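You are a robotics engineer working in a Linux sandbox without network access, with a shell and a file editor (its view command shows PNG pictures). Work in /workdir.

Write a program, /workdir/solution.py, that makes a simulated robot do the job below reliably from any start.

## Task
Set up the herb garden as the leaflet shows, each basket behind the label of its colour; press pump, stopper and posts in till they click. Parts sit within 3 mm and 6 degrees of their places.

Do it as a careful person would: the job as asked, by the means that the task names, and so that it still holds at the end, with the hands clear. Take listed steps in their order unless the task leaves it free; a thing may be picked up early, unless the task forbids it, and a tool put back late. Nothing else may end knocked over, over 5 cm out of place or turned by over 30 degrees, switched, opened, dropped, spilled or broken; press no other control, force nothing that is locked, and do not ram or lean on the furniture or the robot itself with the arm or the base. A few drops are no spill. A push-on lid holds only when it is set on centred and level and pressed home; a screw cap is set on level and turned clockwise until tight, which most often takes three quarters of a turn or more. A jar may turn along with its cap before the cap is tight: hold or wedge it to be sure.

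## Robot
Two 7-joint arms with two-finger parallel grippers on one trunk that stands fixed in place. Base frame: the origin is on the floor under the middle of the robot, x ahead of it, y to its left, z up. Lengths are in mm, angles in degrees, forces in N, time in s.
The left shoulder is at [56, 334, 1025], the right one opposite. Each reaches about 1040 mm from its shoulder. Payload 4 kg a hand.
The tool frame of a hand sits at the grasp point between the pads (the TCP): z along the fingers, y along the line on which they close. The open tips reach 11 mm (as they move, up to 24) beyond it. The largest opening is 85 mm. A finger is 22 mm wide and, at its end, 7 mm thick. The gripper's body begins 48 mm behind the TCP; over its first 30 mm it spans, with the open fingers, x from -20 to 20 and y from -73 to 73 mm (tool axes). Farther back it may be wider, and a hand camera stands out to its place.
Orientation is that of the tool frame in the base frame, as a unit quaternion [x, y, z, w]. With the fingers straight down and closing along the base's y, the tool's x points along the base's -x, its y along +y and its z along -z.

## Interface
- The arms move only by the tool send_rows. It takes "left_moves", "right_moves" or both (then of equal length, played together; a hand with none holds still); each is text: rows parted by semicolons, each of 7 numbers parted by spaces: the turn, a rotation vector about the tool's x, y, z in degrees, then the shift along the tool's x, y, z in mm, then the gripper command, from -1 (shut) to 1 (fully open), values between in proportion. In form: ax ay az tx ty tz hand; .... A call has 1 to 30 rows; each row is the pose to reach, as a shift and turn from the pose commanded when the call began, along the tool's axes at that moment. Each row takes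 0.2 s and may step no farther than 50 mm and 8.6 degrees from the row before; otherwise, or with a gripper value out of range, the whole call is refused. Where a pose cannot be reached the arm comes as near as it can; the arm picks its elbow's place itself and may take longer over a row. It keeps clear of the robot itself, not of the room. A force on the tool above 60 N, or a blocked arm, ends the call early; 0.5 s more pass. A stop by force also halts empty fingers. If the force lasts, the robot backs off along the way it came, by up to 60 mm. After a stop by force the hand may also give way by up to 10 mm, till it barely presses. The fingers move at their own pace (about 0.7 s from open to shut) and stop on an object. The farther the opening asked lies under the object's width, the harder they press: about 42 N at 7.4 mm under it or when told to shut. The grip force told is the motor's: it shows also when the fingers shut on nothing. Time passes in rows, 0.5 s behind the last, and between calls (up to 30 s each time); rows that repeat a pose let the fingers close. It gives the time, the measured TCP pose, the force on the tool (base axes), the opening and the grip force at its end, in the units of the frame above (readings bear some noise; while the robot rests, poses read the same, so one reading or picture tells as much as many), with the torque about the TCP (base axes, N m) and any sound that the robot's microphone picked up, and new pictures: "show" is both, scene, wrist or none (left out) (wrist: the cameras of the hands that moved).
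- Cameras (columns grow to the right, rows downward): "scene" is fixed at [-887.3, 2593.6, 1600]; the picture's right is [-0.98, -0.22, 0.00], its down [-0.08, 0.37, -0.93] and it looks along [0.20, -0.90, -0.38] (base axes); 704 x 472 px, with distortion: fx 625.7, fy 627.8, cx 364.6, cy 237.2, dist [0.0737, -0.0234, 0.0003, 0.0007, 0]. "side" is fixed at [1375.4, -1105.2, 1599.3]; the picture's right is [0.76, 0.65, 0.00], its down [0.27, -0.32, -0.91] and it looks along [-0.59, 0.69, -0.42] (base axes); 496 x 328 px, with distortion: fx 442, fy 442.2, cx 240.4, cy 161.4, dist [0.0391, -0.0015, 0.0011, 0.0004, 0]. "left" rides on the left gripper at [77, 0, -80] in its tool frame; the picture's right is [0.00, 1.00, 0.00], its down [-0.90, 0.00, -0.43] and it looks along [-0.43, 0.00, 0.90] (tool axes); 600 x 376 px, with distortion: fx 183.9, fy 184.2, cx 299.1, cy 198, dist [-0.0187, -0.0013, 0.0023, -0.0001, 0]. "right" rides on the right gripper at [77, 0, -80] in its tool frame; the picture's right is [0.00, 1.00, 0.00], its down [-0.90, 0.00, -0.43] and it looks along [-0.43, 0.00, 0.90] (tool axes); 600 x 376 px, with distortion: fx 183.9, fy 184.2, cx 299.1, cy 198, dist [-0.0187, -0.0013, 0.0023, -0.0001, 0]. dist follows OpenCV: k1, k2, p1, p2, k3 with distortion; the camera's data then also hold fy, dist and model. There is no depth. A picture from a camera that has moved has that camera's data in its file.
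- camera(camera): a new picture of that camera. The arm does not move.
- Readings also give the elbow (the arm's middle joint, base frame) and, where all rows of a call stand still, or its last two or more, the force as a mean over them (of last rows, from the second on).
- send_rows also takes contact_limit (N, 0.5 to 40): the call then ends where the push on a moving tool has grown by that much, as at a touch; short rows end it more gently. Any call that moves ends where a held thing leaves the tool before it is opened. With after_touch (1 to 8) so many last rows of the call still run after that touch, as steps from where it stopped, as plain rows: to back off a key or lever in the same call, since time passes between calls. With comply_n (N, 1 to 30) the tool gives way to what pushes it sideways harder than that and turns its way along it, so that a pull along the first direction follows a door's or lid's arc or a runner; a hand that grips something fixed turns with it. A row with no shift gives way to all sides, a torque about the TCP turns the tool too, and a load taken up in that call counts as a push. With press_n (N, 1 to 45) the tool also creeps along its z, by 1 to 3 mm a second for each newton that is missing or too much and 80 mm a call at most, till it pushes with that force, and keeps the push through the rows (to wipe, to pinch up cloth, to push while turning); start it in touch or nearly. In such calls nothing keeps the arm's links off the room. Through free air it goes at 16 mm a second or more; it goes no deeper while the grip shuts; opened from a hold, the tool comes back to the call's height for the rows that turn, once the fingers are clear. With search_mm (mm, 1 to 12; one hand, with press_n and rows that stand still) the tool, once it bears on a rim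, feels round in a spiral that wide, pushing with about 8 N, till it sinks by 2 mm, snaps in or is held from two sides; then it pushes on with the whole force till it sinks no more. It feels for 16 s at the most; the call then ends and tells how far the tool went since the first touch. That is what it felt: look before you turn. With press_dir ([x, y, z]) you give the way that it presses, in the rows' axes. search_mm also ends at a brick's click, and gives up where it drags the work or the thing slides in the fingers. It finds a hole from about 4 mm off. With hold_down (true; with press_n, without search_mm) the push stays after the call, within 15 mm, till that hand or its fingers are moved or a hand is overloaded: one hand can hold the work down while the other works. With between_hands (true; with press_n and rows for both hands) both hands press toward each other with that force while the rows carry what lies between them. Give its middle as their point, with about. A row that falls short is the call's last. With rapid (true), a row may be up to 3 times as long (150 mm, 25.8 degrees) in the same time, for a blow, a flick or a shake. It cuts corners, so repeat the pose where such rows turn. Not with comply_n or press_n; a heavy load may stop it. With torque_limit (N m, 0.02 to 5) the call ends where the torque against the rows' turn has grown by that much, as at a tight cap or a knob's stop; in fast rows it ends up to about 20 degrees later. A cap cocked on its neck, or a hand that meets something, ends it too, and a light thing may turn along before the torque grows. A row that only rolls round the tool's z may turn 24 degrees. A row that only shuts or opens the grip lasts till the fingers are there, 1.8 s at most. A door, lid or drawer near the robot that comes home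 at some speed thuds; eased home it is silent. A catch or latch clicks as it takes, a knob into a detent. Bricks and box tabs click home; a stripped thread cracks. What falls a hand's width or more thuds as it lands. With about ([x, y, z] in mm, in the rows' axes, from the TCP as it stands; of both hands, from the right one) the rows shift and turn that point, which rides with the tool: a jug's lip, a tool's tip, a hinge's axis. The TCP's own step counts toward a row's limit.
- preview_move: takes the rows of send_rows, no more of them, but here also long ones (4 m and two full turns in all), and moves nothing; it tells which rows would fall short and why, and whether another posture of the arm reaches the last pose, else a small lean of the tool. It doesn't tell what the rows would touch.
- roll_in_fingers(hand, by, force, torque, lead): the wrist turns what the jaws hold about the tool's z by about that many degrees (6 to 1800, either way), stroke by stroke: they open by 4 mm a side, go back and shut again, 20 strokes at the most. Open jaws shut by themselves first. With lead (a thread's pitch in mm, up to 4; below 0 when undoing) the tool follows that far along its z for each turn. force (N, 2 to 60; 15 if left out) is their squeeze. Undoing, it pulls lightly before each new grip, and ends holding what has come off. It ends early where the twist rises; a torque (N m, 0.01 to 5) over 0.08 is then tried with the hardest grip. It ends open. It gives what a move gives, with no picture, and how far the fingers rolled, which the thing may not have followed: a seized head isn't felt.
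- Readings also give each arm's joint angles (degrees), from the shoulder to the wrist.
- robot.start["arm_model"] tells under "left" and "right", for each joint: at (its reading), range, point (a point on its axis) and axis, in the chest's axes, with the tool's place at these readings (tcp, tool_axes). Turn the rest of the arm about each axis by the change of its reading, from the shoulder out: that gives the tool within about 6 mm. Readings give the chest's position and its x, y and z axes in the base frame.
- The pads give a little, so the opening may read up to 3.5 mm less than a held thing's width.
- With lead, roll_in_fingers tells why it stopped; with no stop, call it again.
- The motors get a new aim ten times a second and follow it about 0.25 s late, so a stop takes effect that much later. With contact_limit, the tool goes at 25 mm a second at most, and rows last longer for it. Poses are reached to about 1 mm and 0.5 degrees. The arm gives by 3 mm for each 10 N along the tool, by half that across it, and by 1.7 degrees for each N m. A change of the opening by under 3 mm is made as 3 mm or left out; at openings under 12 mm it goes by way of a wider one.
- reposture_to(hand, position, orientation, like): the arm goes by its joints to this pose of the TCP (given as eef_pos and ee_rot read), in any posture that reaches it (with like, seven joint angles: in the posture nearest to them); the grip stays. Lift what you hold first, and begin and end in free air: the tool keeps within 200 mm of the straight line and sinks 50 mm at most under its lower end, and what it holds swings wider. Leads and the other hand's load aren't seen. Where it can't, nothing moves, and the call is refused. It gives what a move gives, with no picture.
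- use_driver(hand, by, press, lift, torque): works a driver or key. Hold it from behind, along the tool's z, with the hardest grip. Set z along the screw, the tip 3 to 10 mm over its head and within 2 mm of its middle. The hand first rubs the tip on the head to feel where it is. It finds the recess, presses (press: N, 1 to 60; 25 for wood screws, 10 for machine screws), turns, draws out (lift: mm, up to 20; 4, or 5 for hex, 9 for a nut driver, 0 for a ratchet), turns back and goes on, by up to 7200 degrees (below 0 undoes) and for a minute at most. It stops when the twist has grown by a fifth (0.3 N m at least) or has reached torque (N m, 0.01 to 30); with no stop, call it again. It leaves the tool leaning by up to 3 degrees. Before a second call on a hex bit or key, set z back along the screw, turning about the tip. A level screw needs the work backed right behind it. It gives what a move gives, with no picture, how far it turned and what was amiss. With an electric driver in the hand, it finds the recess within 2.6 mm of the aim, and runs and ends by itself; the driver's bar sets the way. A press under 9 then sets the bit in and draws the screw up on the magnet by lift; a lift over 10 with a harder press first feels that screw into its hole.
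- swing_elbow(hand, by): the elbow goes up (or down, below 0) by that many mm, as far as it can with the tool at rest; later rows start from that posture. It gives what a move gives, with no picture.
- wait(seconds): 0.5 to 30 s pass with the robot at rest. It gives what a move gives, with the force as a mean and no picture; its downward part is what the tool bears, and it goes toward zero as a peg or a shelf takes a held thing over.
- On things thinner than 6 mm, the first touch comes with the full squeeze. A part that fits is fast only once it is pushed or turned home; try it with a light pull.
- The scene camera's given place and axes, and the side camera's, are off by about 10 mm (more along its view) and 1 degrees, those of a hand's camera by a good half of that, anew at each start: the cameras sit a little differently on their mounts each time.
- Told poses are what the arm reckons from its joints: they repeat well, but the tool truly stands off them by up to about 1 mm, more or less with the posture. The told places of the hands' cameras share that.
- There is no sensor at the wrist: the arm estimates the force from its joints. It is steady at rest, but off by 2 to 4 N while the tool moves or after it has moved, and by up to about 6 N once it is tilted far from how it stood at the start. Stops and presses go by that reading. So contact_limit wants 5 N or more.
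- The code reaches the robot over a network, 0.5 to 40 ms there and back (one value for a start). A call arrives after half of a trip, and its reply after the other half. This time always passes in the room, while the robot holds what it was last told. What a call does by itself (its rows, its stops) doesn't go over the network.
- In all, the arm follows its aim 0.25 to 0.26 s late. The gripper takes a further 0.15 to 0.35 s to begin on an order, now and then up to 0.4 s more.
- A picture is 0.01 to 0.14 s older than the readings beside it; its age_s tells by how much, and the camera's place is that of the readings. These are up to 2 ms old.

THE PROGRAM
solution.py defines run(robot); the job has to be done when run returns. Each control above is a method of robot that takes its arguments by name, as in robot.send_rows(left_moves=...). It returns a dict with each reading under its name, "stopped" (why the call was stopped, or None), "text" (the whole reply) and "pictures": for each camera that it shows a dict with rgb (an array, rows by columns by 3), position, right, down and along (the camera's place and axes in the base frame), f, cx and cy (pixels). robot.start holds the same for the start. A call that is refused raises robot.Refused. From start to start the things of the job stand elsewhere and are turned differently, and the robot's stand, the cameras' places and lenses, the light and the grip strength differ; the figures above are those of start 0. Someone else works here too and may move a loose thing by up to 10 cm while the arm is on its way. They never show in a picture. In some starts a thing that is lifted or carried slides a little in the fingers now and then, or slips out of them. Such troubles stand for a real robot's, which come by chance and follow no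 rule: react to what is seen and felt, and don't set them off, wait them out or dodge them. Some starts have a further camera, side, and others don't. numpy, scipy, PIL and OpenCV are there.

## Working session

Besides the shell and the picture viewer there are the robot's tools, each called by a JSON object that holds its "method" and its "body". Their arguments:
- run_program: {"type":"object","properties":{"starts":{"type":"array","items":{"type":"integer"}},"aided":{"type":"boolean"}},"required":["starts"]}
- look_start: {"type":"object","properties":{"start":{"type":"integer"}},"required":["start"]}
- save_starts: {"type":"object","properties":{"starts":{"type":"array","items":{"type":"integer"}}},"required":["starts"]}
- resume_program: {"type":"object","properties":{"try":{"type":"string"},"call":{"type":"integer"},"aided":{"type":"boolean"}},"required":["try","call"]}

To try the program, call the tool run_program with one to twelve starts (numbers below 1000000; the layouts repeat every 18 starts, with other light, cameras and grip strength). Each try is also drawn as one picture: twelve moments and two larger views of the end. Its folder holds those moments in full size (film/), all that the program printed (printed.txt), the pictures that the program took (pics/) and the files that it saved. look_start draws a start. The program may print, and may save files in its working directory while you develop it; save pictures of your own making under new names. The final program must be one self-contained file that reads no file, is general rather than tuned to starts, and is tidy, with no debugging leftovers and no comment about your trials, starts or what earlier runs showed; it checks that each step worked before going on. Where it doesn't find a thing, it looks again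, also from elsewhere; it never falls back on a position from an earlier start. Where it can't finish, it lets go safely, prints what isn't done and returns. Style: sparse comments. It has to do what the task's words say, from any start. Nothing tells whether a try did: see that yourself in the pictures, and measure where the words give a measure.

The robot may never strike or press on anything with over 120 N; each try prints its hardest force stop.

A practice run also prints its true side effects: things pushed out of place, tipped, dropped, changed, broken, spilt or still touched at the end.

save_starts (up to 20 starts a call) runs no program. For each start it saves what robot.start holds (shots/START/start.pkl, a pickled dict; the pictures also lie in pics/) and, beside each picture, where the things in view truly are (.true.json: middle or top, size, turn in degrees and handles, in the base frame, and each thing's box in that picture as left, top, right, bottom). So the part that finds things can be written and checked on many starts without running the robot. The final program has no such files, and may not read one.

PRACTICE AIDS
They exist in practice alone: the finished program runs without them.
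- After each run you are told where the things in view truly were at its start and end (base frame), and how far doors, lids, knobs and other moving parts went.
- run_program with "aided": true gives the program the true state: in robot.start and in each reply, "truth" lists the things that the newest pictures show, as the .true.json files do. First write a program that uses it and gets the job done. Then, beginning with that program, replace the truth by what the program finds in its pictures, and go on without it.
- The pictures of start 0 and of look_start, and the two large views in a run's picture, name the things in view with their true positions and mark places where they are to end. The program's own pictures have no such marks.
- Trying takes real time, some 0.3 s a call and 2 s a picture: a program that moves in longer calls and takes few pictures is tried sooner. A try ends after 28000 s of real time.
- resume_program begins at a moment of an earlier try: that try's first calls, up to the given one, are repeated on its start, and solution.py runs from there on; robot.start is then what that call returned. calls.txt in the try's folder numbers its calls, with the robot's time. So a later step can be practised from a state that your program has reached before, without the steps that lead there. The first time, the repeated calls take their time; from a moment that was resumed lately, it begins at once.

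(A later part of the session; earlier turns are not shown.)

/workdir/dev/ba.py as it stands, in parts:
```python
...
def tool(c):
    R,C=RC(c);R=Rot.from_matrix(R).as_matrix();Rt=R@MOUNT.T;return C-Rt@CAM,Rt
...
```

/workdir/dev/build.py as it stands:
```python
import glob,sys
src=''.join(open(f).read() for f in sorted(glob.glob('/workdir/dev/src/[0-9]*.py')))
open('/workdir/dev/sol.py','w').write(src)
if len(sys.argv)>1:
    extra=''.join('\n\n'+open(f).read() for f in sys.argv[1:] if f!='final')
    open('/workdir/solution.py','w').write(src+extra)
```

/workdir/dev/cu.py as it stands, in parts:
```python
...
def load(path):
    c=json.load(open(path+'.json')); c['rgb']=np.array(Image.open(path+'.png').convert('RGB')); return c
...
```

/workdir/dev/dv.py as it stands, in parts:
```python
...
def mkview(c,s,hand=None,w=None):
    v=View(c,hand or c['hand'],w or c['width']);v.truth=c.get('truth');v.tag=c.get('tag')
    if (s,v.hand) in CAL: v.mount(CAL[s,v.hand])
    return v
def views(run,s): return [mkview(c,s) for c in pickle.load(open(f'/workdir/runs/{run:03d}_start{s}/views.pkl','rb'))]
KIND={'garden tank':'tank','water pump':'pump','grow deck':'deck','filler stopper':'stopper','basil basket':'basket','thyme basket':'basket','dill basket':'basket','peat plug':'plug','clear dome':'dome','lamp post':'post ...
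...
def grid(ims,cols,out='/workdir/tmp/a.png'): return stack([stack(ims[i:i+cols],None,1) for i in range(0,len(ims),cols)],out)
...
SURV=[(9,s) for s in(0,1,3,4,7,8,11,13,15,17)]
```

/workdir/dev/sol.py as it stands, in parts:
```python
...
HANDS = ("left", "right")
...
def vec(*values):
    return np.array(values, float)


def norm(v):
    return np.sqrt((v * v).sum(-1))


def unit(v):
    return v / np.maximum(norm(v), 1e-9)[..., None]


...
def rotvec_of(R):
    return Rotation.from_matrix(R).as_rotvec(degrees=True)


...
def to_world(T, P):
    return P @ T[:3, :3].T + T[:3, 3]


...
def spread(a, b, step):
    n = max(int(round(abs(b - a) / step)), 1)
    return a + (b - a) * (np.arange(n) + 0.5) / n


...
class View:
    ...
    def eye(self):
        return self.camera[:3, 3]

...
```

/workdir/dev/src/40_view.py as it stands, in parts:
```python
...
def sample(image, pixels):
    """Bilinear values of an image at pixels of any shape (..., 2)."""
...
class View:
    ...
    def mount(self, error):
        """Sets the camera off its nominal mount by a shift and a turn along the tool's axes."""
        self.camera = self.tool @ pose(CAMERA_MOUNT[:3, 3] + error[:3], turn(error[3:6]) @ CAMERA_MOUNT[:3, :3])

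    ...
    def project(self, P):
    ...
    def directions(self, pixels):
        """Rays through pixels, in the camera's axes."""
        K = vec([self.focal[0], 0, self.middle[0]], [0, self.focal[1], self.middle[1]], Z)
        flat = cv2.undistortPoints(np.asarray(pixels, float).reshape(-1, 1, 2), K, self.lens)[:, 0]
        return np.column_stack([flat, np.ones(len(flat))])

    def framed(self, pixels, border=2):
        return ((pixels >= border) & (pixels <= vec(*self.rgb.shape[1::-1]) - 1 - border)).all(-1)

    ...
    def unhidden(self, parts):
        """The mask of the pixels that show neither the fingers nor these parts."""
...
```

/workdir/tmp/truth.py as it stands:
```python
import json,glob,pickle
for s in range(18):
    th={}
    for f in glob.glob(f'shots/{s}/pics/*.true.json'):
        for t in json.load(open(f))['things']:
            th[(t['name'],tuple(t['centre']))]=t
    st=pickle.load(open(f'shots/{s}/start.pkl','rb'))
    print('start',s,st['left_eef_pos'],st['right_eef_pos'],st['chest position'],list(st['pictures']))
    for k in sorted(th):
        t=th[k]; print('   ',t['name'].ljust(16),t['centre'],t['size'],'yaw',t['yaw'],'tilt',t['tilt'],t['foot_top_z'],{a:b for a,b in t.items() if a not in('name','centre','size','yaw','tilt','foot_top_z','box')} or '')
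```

View /workdir/start0/pics/000_side.png

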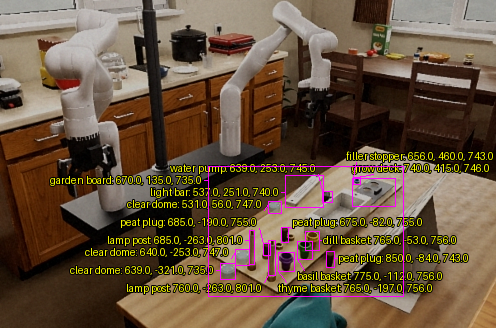

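```bash
cd /workdir && cat tmp/showv.py; python tmp/truth.py | cut -c1-110 | awk '/^start (0|7|17|1) /{p=1} /^start (2|3|4|5|6|8|9|10|11|12|13|14|15|16) /{p=0} p' ; cd dev && python -c "
from dv import *
V=views(9,7)
print([(v.hand,v.tag,v.eye.round()) for v in V])
grid([v.rgb for v in V[:4]+V[8:12]],2)
"
```

```text
import sys,pickle,numpy as np
from PIL import Image
V=pickle.load(open(sys.argv[1],'rb'));idx=[int(a) for a in sys.argv[3:]]
ims=[V[i]['rgb'] for i in idx]
while len(ims)%2: ims.append(ims[0]*0)
im=np.concatenate([np.concatenate(ims[i:i+2],1) for i in range(0,len(ims),2)],0)
Image.fromarray(im).save(sys.argv[2])
start 0 [505.3, 356.2, 993.7] [442.4, -610.4, 1068.6] [-0.1, -0.1, 1024.9] ['scene', 'right', 'left', 'side']
    basil basket     [775.0, -112.0, 756.0] [45.0, 45.0, 49.0] yaw 5.0 tilt 0 [732.0, 781.0] 
    clear dome       [531.0, 56.0, 747.0] [45.0, 45.0, 30.0] yaw -124.0 tilt 0 [732.0, 762.0] 
    clear dome       [639.0, -321.0, 735.0] [45.0, 45.0, 30.0] yaw 75.0 tilt 0 [720.0, 750.0] 
    clear dome       [640.0, -253.0, 747.0] [45.0, 45.0, 30.0] yaw -7.0 tilt 0 [732.0, 762.0] 
    dill basket      [765.0, -53.0, 756.0] [45.0, 45.0, 49.0] yaw -90.0 tilt 0 [732.0, 781.0] 
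    filler stopper   [656.0, 460.0, 743.0] [28.0, 28.0, 23.0] yaw 152.0 tilt 0 [732.0, 755.0] 
    garden board     [670.0, 135.0, 735.0] [860.0, 280.0, 30.0] yaw -90.0 tilt 0 [720.0, 750.0] 
    grow deck        [740.0, 415.0, 746.0] [208.0, 106.0, 29.0] yaw -90.0 tilt 0 [732.0, 761.0] 
    lamp post        [685.0, -263.0, 801.0] [15.0, 15.0, 138.0] yaw -90.0 tilt 0 [732.0, 870.0] 
    lamp post        [760.0, -263.0, 801.0] [15.0, 15.0, 138.0] yaw -90.0 tilt 0 [732.0, 870.0] 
    light bar        [537.0, 251.0, 740.0] [270.0, 44.0, 16.0] yaw -81.0 tilt 0 [732.0, 748.0] 
    peat plug        [675.0, -82.0, 755.0] [24.0, 24.0, 47.0] yaw -13.0 tilt 0 [732.0, 779.0] 
    peat plug        [685.0, -190.0, 755.0] [24.0, 24.0, 47.0] yaw -90.0 tilt 0 [732.0, 779.0] 
    peat plug        [850.0, -84.0, 743.0] [24.0, 24.0, 47.0] yaw -42.0 tilt 0 [720.0, 767.0] 
    thyme basket     [765.0, -197.0, 756.0] [45.0, 45.0, 49.0] yaw -90.0 tilt 0 [732.0, 781.0] 
    water pump       [639.0, 253.0, 745.0] [40.0, 26.0, 36.0] yaw 113.0 tilt 90 [732.0, 758.0] 
start 1 [457.0, 294.4, 1046.2] [520.1, -156.6, 1028.4] [-0.1, 0.0, 1024.9] ['scene', 'right', 'left', 'side']
    basil basket     [765.0, -125.0, 756.0] [45.0, 45.0, 49.0] yaw -90.0 tilt 0 [732.0, 781.0] 
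    clear dome       [584.0, 194.0, 747.0] [45.0, 45.0, 30.0] yaw -61.0 tilt 0 [732.0, 762.0] 
    clear dome       [624.0, -235.0, 747.0] [45.0, 45.0, 30.0] yaw 103.0 tilt 0 [732.0, 762.0] 
    clear dome       [694.0, -317.0, 741.0] [45.0, 45.0, 30.0] yaw -11.0 tilt 18 [719.0, 763.0] 
    dill basket      [743.0, -59.0, 756.0] [45.0, 45.0, 49.0] yaw 63.0 tilt 0 [732.0, 781.0] 
    filler stopper   [621.0, 354.0, 743.0] [28.0, 28.0, 23.0] yaw 86.0 tilt 0 [732.0, 755.0] 
    garden board     [670.0, 135.0, 735.0] [860.0, 280.0, 30.0] yaw -90.0 tilt 0 [720.0, 750.0] 
    grow deck        [755.0, 499.0, 746.0] [208.0, 106.0, 29.0] yaw -27.0 tilt 0 [732.0, 761.0] 
    lamp post        [685.0, -263.0, 801.0] [15.0, 15.0, 138.0] yaw -90.0 tilt 0 [732.0, 870.0] 
    lamp post        [760.0, -263.0, 801.0] [15.0, 15.0, 138.0] yaw -90.0 tilt 0 [732.0, 870.0] 
    light bar        [570.0, 405.0, 740.0] [270.0, 44.0, 16.0] yaw -90.0 tilt 0 [732.0, 748.0] 
    peat plug        [649.0, -57.0, 755.0] [24.0, 24.0, 47.0] yaw -113.0 tilt 0 [732.0, 779.0] 
    peat plug        [761.0, -330.0, 743.0] [24.0, 24.0, 47.0] yaw 2.0 tilt 0 [720.0, 767.0] 
    peat plug        [834.0, -128.0, 743.0] [24.0, 24.0, 47.0] yaw -126.0 tilt 0 [720.0, 767.0] 
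    thyme basket     [765.0, -197.0, 756.0] [45.0, 45.0, 49.0] yaw -90.0 tilt 0 [732.0, 781.0] 
    water pump       [665.0, 278.0, 745.0] [40.0, 26.0, 36.0] yaw 94.0 tilt 90 [732.0, 758.0] 
start 7 [467.5, 277.2, 1042.5] [422.8, -181.4, 1069.5] [0.1, 0.1, 1024.7] ['scene', 'right', 'left', 'side']
    basil basket     [765.0, -175.0, 756.0] [45.0, 45.0, 49.0] yaw -90.0 tilt 0 [732.0, 781.0] 
    clear dome       [565.0, 1.0, 747.0] [45.0, 45.0, 30.0] yaw 143.0 tilt 0 [732.0, 762.0] 
    clear dome       [595.0, -195.0, 747.0] [45.0, 45.0, 30.0] yaw -90.0 tilt 0 [732.0, 762.0] 
    clear dome       [725.0, -375.0, 735.0] [45.0, 45.0, 30.0] yaw -134.0 tilt 0 [720.0, 750.0] 
    dill basket      [765.0, -103.0, 756.0] [45.0, 45.0, 49.0] yaw -90.0 tilt 0 [732.0, 781.0] 
    filler stopper   [631.0, 350.0, 743.0] [28.0, 28.0, 23.0] yaw 13.0 tilt 0 [732.0, 755.0] 
    garden board     [670.0, 85.0, 735.0] [860.0, 280.0, 30.0] yaw -90.0 tilt 0 [720.0, 750.0] 
    grow deck        [742.0, 402.0, 746.0] [208.0, 106.0, 29.0] yaw 104.0 tilt 0 [732.0, 761.0] 
    lamp post        [685.0, -313.0, 801.0] [15.0, 15.0, 138.0] yaw -90.0 tilt 0 [732.0, 870.0] 
    lamp post        [760.0, -313.0, 801.0] [15.0, 15.0, 138.0] yaw -90.0 tilt 0 [732.0, 870.0] 
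    light bar        [570.0, 355.0, 740.0] [270.0, 44.0, 16.0] yaw -90.0 tilt 0 [732.0, 748.0] 
    peat plug        [648.0, -333.0, 755.0] [24.0, 24.0, 47.0] yaw -17.0 tilt 0 [732.0, 779.0] 
    peat plug        [703.0, -95.0, 755.0] [24.0, 24.0, 47.0] yaw -57.0 tilt 0 [732.0, 779.0] 
    peat plug        [834.0, -176.0, 730.0] [24.0, 24.0, 47.0] yaw 90.0 tilt 84 [712.0, 749.0] 
    thyme basket     [765.0, -247.0, 756.0] [45.0, 45.0, 49.0] yaw -90.0 tilt 0 [732.0, 781.0] 
    water pump       [640.0, 280.0, 750.0] [40.0, 26.0, 36.0] yaw -90.0 tilt 0 [732.0, 768.0] 
start 17 [431.3, 159.2, 1089.9] [299.2, -581.9, 1093.4] [0.2, 0.0, 1024.9] ['scene', 'right', 'left', 'side']
    basil basket     [765.0, -225.0, 756.0] [45.0, 45.0, 49.0] yaw -90.0 tilt 0 [732.0, 781.0] 
    clear dome       [556.0, -146.0, 747.0] [45.0, 45.0, 30.0] yaw 108.0 tilt 0 [732.0, 762.0] 
    clear dome       [625.0, -461.0, 735.0] [45.0, 45.0, 30.0] yaw -176.0 tilt 180 [720.0, 750.0] 
    clear dome       [626.0, -229.0, 747.0] [45.0, 45.0, 30.0] yaw 65.0 tilt 0 [732.0, 762.0] 
    dill basket      [765.0, -153.0, 756.0] [45.0, 45.0, 49.0] yaw -90.0 tilt 0 [732.0, 781.0] 
    filler stopper   [610.0, 151.0, 743.0] [28.0, 28.0, 23.0] yaw 96.0 tilt 0 [732.0, 755.0] 
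    grow deck        [684.0, 394.0, 746.0] [208.0, 106.0, 29.0] yaw -35.0 tilt 0 [732.0, 761.0] 
    lamp post        [685.0, -363.0, 801.0] [15.0, 15.0, 138.0] yaw -90.0 tilt 0 [732.0, 870.0] 
    lamp post        [760.0, -363.0, 801.0] [15.0, 15.0, 138.0] yaw -90.0 tilt 0 [732.0, 870.0] 
    light bar        [520.0, 215.0, 736.0] [270.0, 44.0, 16.0] yaw -91.0 tilt 23 [719.0, 753.0] 
    peat plug        [615.0, -297.0, 755.0] [24.0, 24.0, 47.0] yaw 42.0 tilt 0 [732.0, 779.0] 
    peat plug        [663.0, -111.0, 755.0] [24.0, 24.0, 47.0] yaw -150.0 tilt 0 [732.0, 779.0] 
    peat plug        [852.0, -169.0, 743.0] [24.0, 24.0, 47.0] yaw 160.0 tilt 0 [720.0, 767.0] 
    thyme basket     [787.0, -301.0, 756.0] [45.0, 45.0, 49.0] yaw -100.0 tilt 0 [732.0, 781.0] 
    water pump       [598.0, 238.0, 745.0] [40.0, 26.0, 36.0] yaw 133.0 tilt 90 [732.0, 758.0] 
[('left', '', array([ 520.,  445., 1054.])), ('left', '', array([ 522.,  266., 1055.])), ('left', '', array([ 522.,   85., 1055.])), ('left', '', array([ 540.,  -64., 1054.])), ('left', '', array([ 704.,   27., 1055.])), ('left', '', array([ 716.,  327., 1056.])), ('left', '', array([ 596.,  417., 1035.])), ('left', '', array([ 637.,  196., 1055.])), ('right', '', array([ 521., -453., 1050.])), ('right', '', array([ 522., -274., 1051.])), ('right', '', array([ 522.,  -94., 1049.])), ('right', '', array([ 542.,   56., 1049.])), ('right', '', array([ 700.,  -34., 1051.])), ('right', '', array([ 723., -332., 1051.])), ('right', '', array([ 605., -418., 1031.])), ('right', '', array([ 638., -205., 1051.]))]
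```

View /workdir/tmp/a.png

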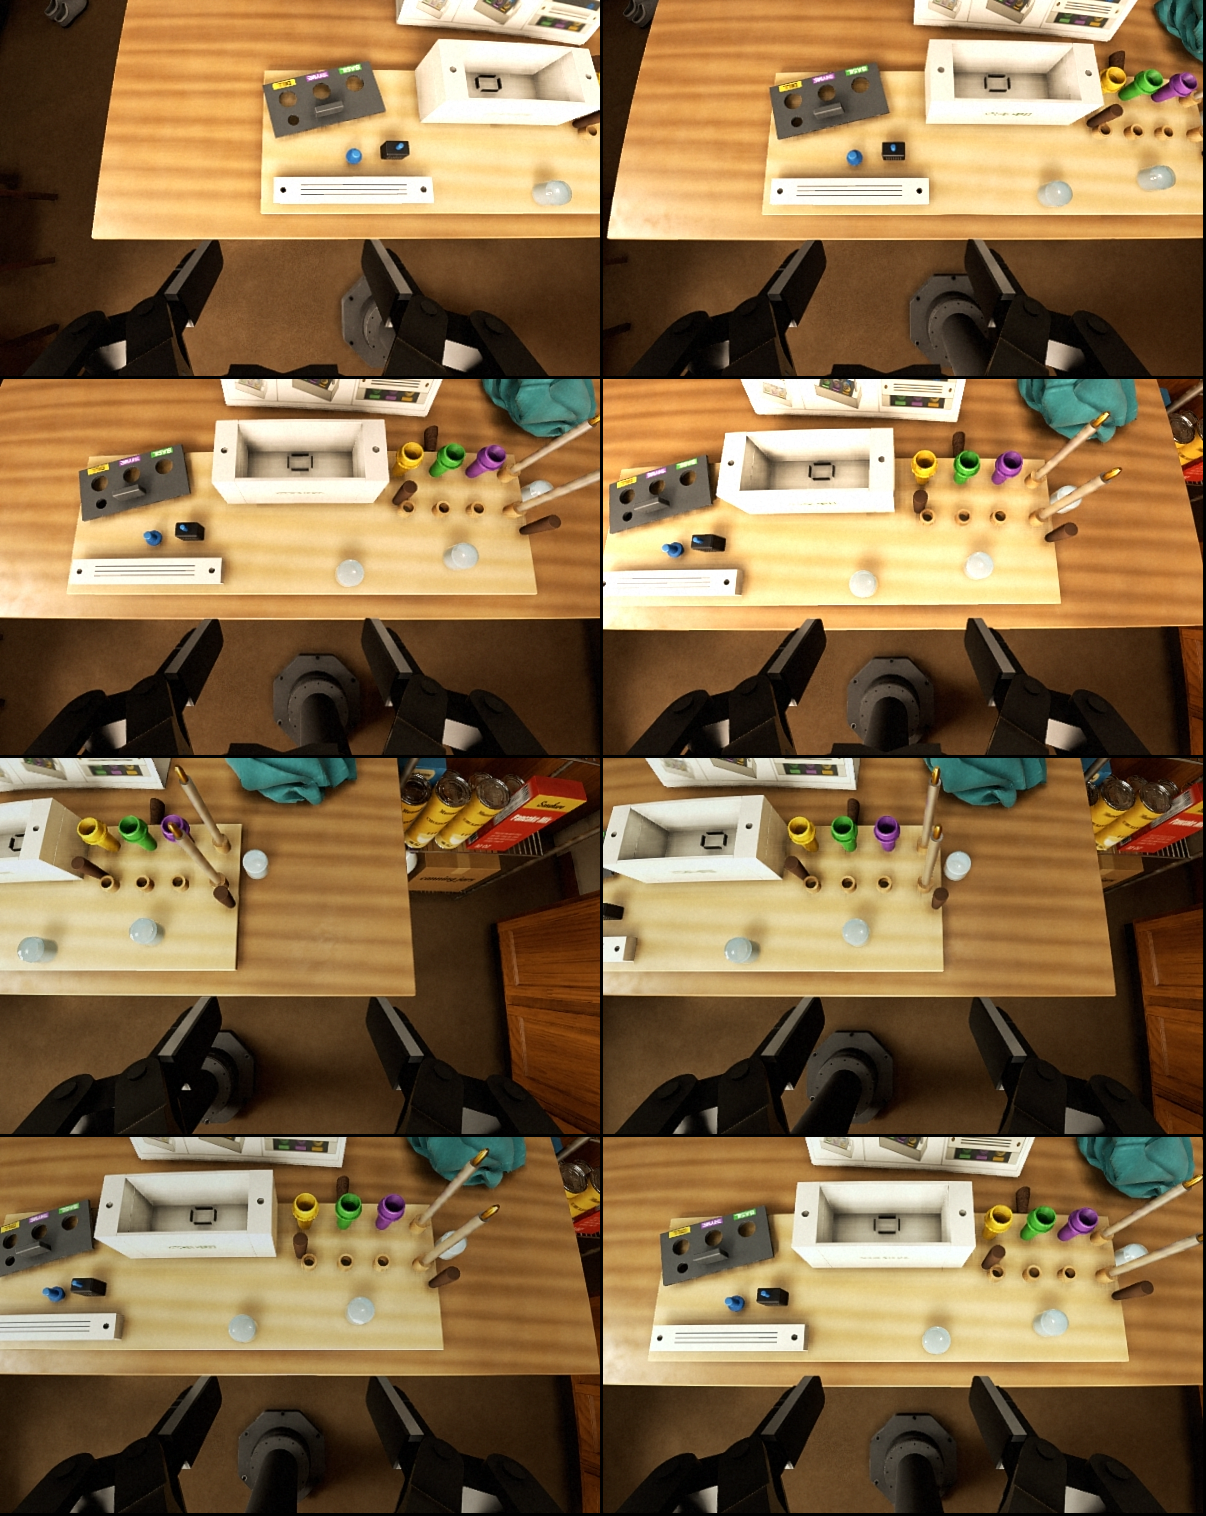

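```bash
cd /workdir/dev && python -c "
from dv import *
ims=[]
for r,s in SURV:
    V=views(r,s); ims.append(V[10].rgb[:260])
grid(ims,2)
"
```

```text
(no output)
```

View /workdir/tmp/a.png

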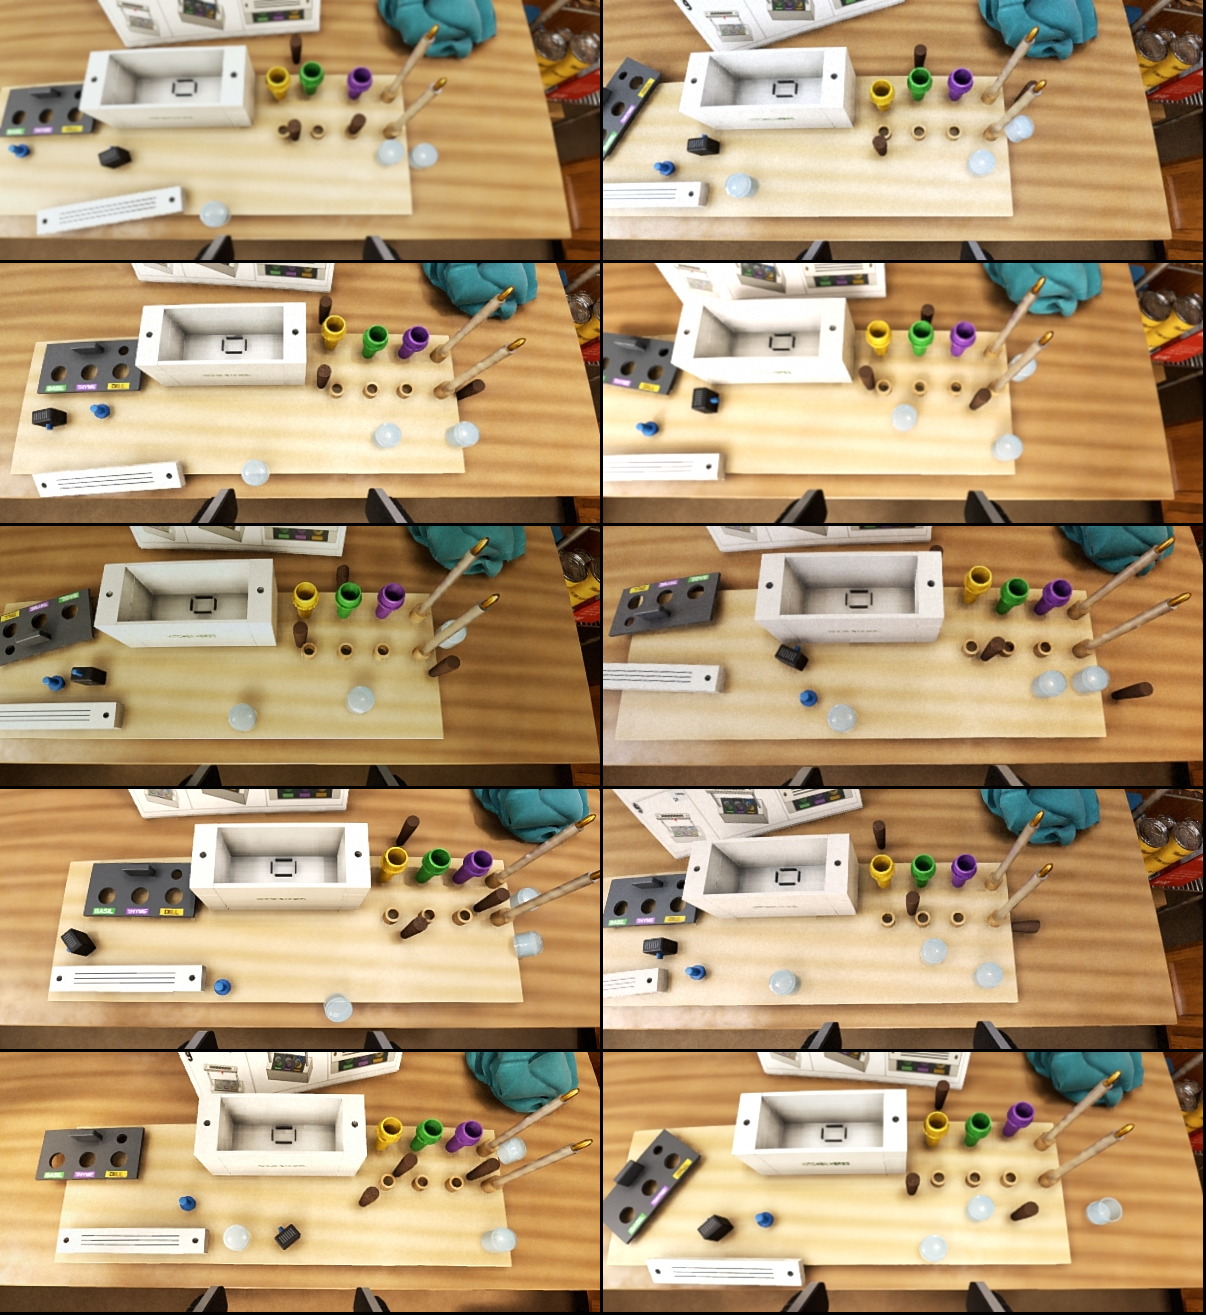

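```bash
cd /workdir/dev && python -c "
from dv import *
st=pickle.load(open('/workdir/shots/0/start.pkl','rb'))
print([k for k in st]); m=st['arm_model']['left']
for k,v in m.items(): print(k,v)
print(st['arm_model']['right']['range'])
for r,s in SURV[:4]:
    C=pickle.load(open(f'/workdir/runs/{r:03d}_start{s}/views.pkl','rb'))
    for h in HANDS:
        d=np.array([np.r_[mkview(c,s).tool[:3,3]-c['pose'][0],rotvec_of(mkview(c,s).tool[:3,:3]@c['pose'][1].T)] for c in C if c['hand']==h]);print(s,h,d.mean(0),d.std(0))
    print(sorted({t['name'] for c in C for t in c['truth']}))
    print({(t['name'],tuple(t['centre']),tuple(t['size']),t['yaw']) for c in C for t in c['truth'] if t['name'] not in KIND or 'tank' in t['name']})
"; tail -30 /workdir/runs/015_start0/printed.txt | cut -c1-250; grep -il preview /workdir/runs/*/calls.txt
```

```text
['stopped', 'text', 'time_s', 'left_eef_pos', 'left_ee_rot', 'left_wrist_force', 'left_wrist_torque', 'left_gripper_width', 'left_grip_force', 'left_joint angles', 'left_elbow', 'right_eef_pos', 'right_ee_rot', 'right_wrist_force', 'right_wrist_torque', 'right_gripper_width', 'right_grip_force', 'right_joint angles', 'right_elbow', 'chest position', 'chest axes', 'pictures', 'arm_model']
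at [-42.32, 36.03, -65.87, 88.43, 33.4, 77.38, 153.1]
range [[-175.0, 175.0], [-126.0, 126.0], [-175.0, 175.0], [2.0, 145.0], [-175.0, 175.0], [-117.0, 117.0], [-175.0, 175.0]]
point [[60.0, 330.0, -128.4], [56.4, 334.0, 0.0], [143.6, 422.0, 170.1], [233.4, 500.2, 343.7], [413.1, 403.2, 301.7], [505.2, 356.3, 278.5], [505.2, 356.2, 111.1]]
axis [[0.0, 0.0, -1.0], [-0.6733, 0.7394, 0.0], [0.4349, 0.396, 0.8087], [0.2705, 0.7992, -0.5368], [0.8705, -0.4412, -0.2182], [0.4522, 0.8919, 0.0005], [0.0005, 0.0003, -1.0]]
slides [False, False, False, False, False, False, False]
tcp [505.3, 356.2, -31.0]
tool_axes [[-1.0, -0.0003, -0.0005], [-0.0003, 1.0, 0.0003], [0.0005, 0.0003, -1.0]]
[[-175.0, 175.0], [-126.0, 126.0], [-175.0, 175.0], [2.0, 145.0], [-175.0, 175.0], [-117.0, 117.0], [-175.0, 175.0]]
0 left [-0.13  0.9  -0.64 -0.03 -0.    0.02] [0.18 0.14 0.14 0.04 0.06 0.04]
0 right [ 1.09  0.68 -0.02 -0.04 -0.    0.03] [0.14 0.15 0.17 0.03 0.05 0.04]
['basil basket', 'clear dome', 'dill basket', 'filler stopper', 'garden board', 'garden tank', 'grow deck', 'lamp post', 'light bar', 'peat plug', 'teal gym shorts', 'thyme basket', 'water pump']
time_s: 373.5
left_eef_pos: [755.0, 141.3, 924.8]
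left_ee_rot: [-0.651, 0.654, -0.276, -0.268]
left_wrist_force: [0.9, -0.2, 10.0]
left_mean force: [0.88, -0.11, 10.09]
left_wrist_torque: [0.4, 0.34, -0.21]
left_gripper_width: 44.0
left_grip_force: 41.6
left_joint angles: [-8.2, 67.6, -23.1, 33.5, -24.3, 80.3, 93.6]
left_elbow: [443.0, 391.1, 1188.0]
right_eef_pos: [677.0, -190.2, 792.3]
right_ee_rot: [0.946, 0.003, 0.324, 0.004]
right_wrist_force: [1.0, 1.8, 1.4]
right_mean force: [0.92, 1.88, 1.43]
right_wrist_torque: [-0.23, 0.38, -0.09]
right_gripper_width: 17.6
right_grip_force: 41.6
right_joint angles: [6.4, 48.3, -17.8, 105.4, 115.1, 24.4, -123.2]
right_elbow: [371.0, -301.0, 1305.9]
left joints allow a turn about the tool's z of: [90.0, -280.0]
chest position: [-0.3, -0.1, 1024.9]
chest axes: [[1.0, 0.0, 0.0003], [0.0, 1.0, 0.0], [-0.0003, 0.0, 1.0]]
l back [755.  141.4 924.8]  q [ -8  68 -23  33 -24  81  93] F [1.5, -2.8, 3.7] w 44.0 41.5 
l grip 62 [754.9 141.5 924.6]  q [ -8  68 -23  33 -24  81  93] F [1.6, -2.8, 1.2] w 62.0 0.0 
l tiny [754.9 141.6 926.8] err [ 0.   0.1 -0.8] 0.0 q [ -8  68 -23  33 -24  81  93] F [0.5, -2.3, -0.9] w 62.0 0.1 
l off [754.6 141.5 996.8] err [-0.3 -0.1  0. ] 0.5 q [ -6  66 -23  23 -24  90  87] F [-0.4, -1.5, -0.1] w 62.0 0.1 
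   truth done light bar [755.0, 135.0, 908.0] -90.0 0 [900.0, 916.0]
r at [841.8 -88.5 778.2] err [ 0.1 -0.4  0.6] 0.2 q [  8  65 -21  68  75  16 -62] F [-1.0, 0.6, -1.0] w 40.4 0.1 
r grip 19 [841.5 -88.1 778.2]  q [  8  66 -22  67  74  17 -61] F [0.0, 0.7, 0.5] w 22.4 11.7 
r grip 40 [841.5 -88.1 778.2]  q [  8  66 -22  67  74  17 -61] F [-0.1, 0.7, 0.5] w 40.4 0.1 Traceback (most recent call last):
  File "<string>", line 12, in <module>
    print({(t['name'],tuple(t['centre']),tuple(t['size']),t['yaw']) for c in C for t in c['truth'] if t['name'] not in KIND or 'tank' in t['name']})
                                               ~^^^^^^^^
KeyError: 'size'
```

```bash
cd /workdir/dev && cat > src/45_calibrate.py <<'EOF'


# ---------------------------------------------------------------- finding how a camera sits on its mount

# Outline of an open finger in the tool's frame, from point to point with the finger on the right.
FINGER_OUTLINE = vec([(9.87, -49.34, 8.3), (9.87, -43.83, 8.08)],
                     [(7.9, -42.6, 10.5), (-6.9, -42.6, 10.5)],
                     [(-11.04, -42.6, 4), (-11.04, -42.6, -24)],
                     [(6.53, -56.22, -33), (6.53, -56.07, -15.1)],
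                     [(11.32, -71.47, -62.4), (11.32, -73.26, -48.5)],
                     [(6.56, -70.02, -34.5), (6.56, -63.69, -32.3)],
                     [(9.55, -12.56, -48.62), (9.55, -6.51, -48.77)])


def matched_rays(views):
    """For each pair of pictures, the rays of the spots that show in both."""
    sift = cv2.SIFT_create(contrastThreshold=0.015, enable_precise_upscale=True)
    spots = []
    for view in views:
        mask = cv2.erode(view.unhidden([]), np.ones((15, 15))).astype(np.uint8)
        keys, looks = sift.detectAndCompute(cv2.cvtColor(view.rgb, cv2.COLOR_RGB2GRAY), mask)
        small = [key.size < 12 for key in keys]
        if sum(small) > 8:
            spots.append((view, view.directions([key.pt for key in keys])[small], unit(np.sqrt(looks[small]))))
    pairs = []
    for (a, rays_a, looks_a), (b, rays_b, looks_b) in itertools.combinations(spots, 2):
        gap = 1 - looks_a @ looks_b.T
        best, (first, second) = gap.argmin(1), np.sort(gap)[:, :2].T
        sure = (first < 0.64 * second) & (gap.argmin(0)[best] == np.arange(len(best)))
        pairs.append((a, b, rays_a[sure], rays_b[best[sure]]))
    return pairs


def finger_spots(view, image, reach):
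    """Points of the fingers' outline, the pixels where the image shows them, and the normals there."""
    lines = np.vstack([FINGER_OUTLINE, FINGER_OUTLINE[:, ::-1] * (1, -1, 1)])
    P = to_world(view.tool, lines[:, :1] + spread(0, 1, 0.125)[:, None] * (lines[:, 1:] - lines[:, :1]))
    pixel = view.project(P)
    normal = unit(np.gradient(pixel, axis=1))[..., ::-1] * (1, -1)
    offsets = np.arange(-reach - 3, reach + 3.1, 0.125)
    across = sample(image, pixel[:, :, None] + offsets[:, None] * normal[:, :, None])
    rise = 8 * ndimage.gaussian_filter1d(across, 5, order=1)[..., 24:-24]
    found = (rise.max(-1) > 5) & view.framed(pixel)
    return P[found], (pixel + offsets[24:-24][rise.argmax(-1), None] * normal)[found], normal[found]


def mount_error(views):
    """The shift and turn of the camera that make the room agree between its pictures and put the fingers right."""
    pairs = matched_rays(views)
    red = np.mean([view.smooth[..., 0] for view in views], axis=0)

    def misfit(error, fingers):
        for view in views:
            view.mount(error)
        misses = [error / (40, 40, 40, 3, 3, 3, 1)]
        for a, b, rays_a, rays_b in pairs:
            Ra, Rb = a.camera[:3, :3], b.camera[:3, :3]
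            line_b = np.cross(b.eye - a.eye, rays_a @ Ra.T) @ Rb
            line_a = np.cross(b.eye - a.eye, rays_b @ Rb.T) @ Ra
            misses.append(a.focal[0] * (line_b * rays_b).sum(1) / np.hypot(norm(line_a[:, :2]), norm(line_b[:, :2])))
        if fingers:
            P, pixel, normal = fingers
            misses.append(((views[0].project(P) - pixel) * normal).sum(1) + error[6])
        return np.concatenate(misses)

    error = np.zeros(7)
    for scale, reach in ((3, 0), (1, 0), (0.3, 0), (1, 6), (0.3, 2)):
        views[0].mount(error)
        fingers = reach and finger_spots(views[0], red, reach)
        error = least_squares(misfit, error, loss="cauchy", f_scale=scale, args=(fingers,), xtol=1e-4).x
    return error[:6]
EOF
cat > t_cal.py <<'EOF'
from dv import *
D=[]
for r,s in SURV+[(5,12)]:
    V=views(r,s)
    for h in HANDS:
        t=time.time();W=[v for v in V if v.hand==h];e=mount_error(W);d=e-CAL.get((s,h),np.zeros(7))[:6];print(s,h,len(W),e,d,'%.1f'%(time.time()-t))
        if s!=12:D.append(d)
print(np.mean(D,0),np.std(D,0))
C=pickle.load(open('/workdir/runs/009_start0/views.pkl','rb'))
print({str(t) for c in C for t in c['truth'] if t['name'] not in KIND or 'tank' in t['name'] and 0})
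EOF
python t_cal.py | cut -c1-400
```

```text
0 left 8 [10.55 -2.26 -6.49 -0.23  0.25 -0.39] [ 0.03 -0.01 -0.03 -0.02 -0.   -0.01] 0.8
0 right 8 [ 0.92  1.9  -4.48  0.45  0.63  0.23] [ 0.01 -0.17 -0.08 -0.1   0.04 -0.01] 0.7
1 left 8 [-4.6  -4.63  6.89  0.13 -0.17 -0.09] [-0.   -0.01 -0.01  0.    0.01 -0.01] 0.6
1 right 8 [ 4.43  5.52 -3.2   0.33  0.4   0.33] [ 0.01 -0.01 -0.04 -0.02  0.02  0.01] 0.9
3 left 8 [-7.52  1.31 -0.36  0.14 -0.12  0.15] [ 0.08  0.    0.02 -0.02 -0.05  0.  ] 0.7
3 right 8 [-3.36 -1.54 -6.33 -0.09 -0.17  0.  ] [ 0.12  0.1   0.04  0.05 -0.07 -0.  ] 0.8
4 left 8 [-5.8  -3.19 -0.43 -0.33  0.19  0.19] [ 0.18 -0.05 -0.07  0.02 -0.06 -0.04] 0.8
4 right 8 [-7.43  3.53  0.95  0.07 -0.02 -0.55] [ 0.04  0.13 -0.06  0.08  0.02 -0.  ] 0.8
7 left 8 [-1.94  4.98  4.32 -0.    0.23  0.3 ] [ 0.03 -0.   -0.03 -0.02  0.    0.  ] 0.7
7 right 8 [-4.47  3.05  9.04 -0.09 -0.41 -0.12] [-0.04 -0.   -0.04  0.    0.05 -0.01] 0.7
8 left 8 [-0.99 -1.71 -4.01  0.11  1.03 -0.26] [ 0.05  0.01 -0.02 -0.11 -0.    0.04] 0.7
8 right 8 [-9.95 -1.75 17.54 -0.73 -0.53  0.2 ] [-0.   -0.01 -0.    0.    0.01 -0.01] 0.9
11 left 8 [-0.74  2.71 -7.5  -0.4   0.16 -0.46] [ 0.01 -0.1  -0.09 -0.01  0.05 -0.04] 0.8
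11 right 8 [-2.98  5.22  9.89  0.15 -0.36 -0.02] [-0.01  0.01 -0.05 -0.02  0.04  0.01] 0.7
13 left 8 [ 2.15  0.24 -6.06 -0.71  0.51 -0.2 ] [-0.06 -0.07 -0.05 -0.06  0.04 -0.01] 0.9
13 right 8 [-2.36 -2.74 -2.58 -0.14  0.62  0.46] [ 0.08  0.01  0.06 -0.07 -0.06  0.03] 0.8
15 left 8 [-4.09 -3.82 -1.16  0.29  0.59 -0.06] [-0.01 -0.05 -0.03 -0.03  0.01 -0.03] 0.7
15 right 8 [ 3.47  5.36 -4.96  0.01 -0.39 -0.51] [ 0.05 -0.09 -0.04 -0.07  0.01 -0.  ] 0.7
17 left 8 [  1.34  -4.42 -11.9   -0.23   0.12   0.25] [-0.1  -0.13 -0.15 -0.12  0.14  0.02] 0.7
17 right 8 [-6.92  3.61  0.87 -0.05  0.66  0.37] [ 0.01 -0.01 -0.06 -0.06  0.05  0.02] 0.8
12 left 8 [-6.57 -2.09 18.66  0.16 -0.09  0.22] [-6.57 -2.09 18.66  0.16 -0.09  0.22] 0.9
12 right 8 [-5.1  -6.31  1.52 -0.47 -0.17 -0.69] [-5.1  -6.31  1.52 -0.47 -0.17 -0.69] 0.7
[ 0.02 -0.02 -0.04 -0.03  0.01 -0.  ] [0.06 0.07 0.05 0.05 0.05 0.02]
{"{'name': 'teal gym shorts', 'centre': [959.0, -374.0, 754.0], 'corners': [[1040.0, -498.0, 723.0], [1014.0, -269.0, 721.0], [866.0, -300.0, 754.0], [921.0, -523.0, 722.0]], 'top_z': 835.0, 'own_corners': [[913.0, -364.0, 721.0], [922.0, -494.0, 721.0], [1026.0, -493.0, 725.0], [1052.0, -345.0, 722.0]], 'lies_open': 0.18, 'neck': [979.0, -450.0, 721.0]}"}
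```

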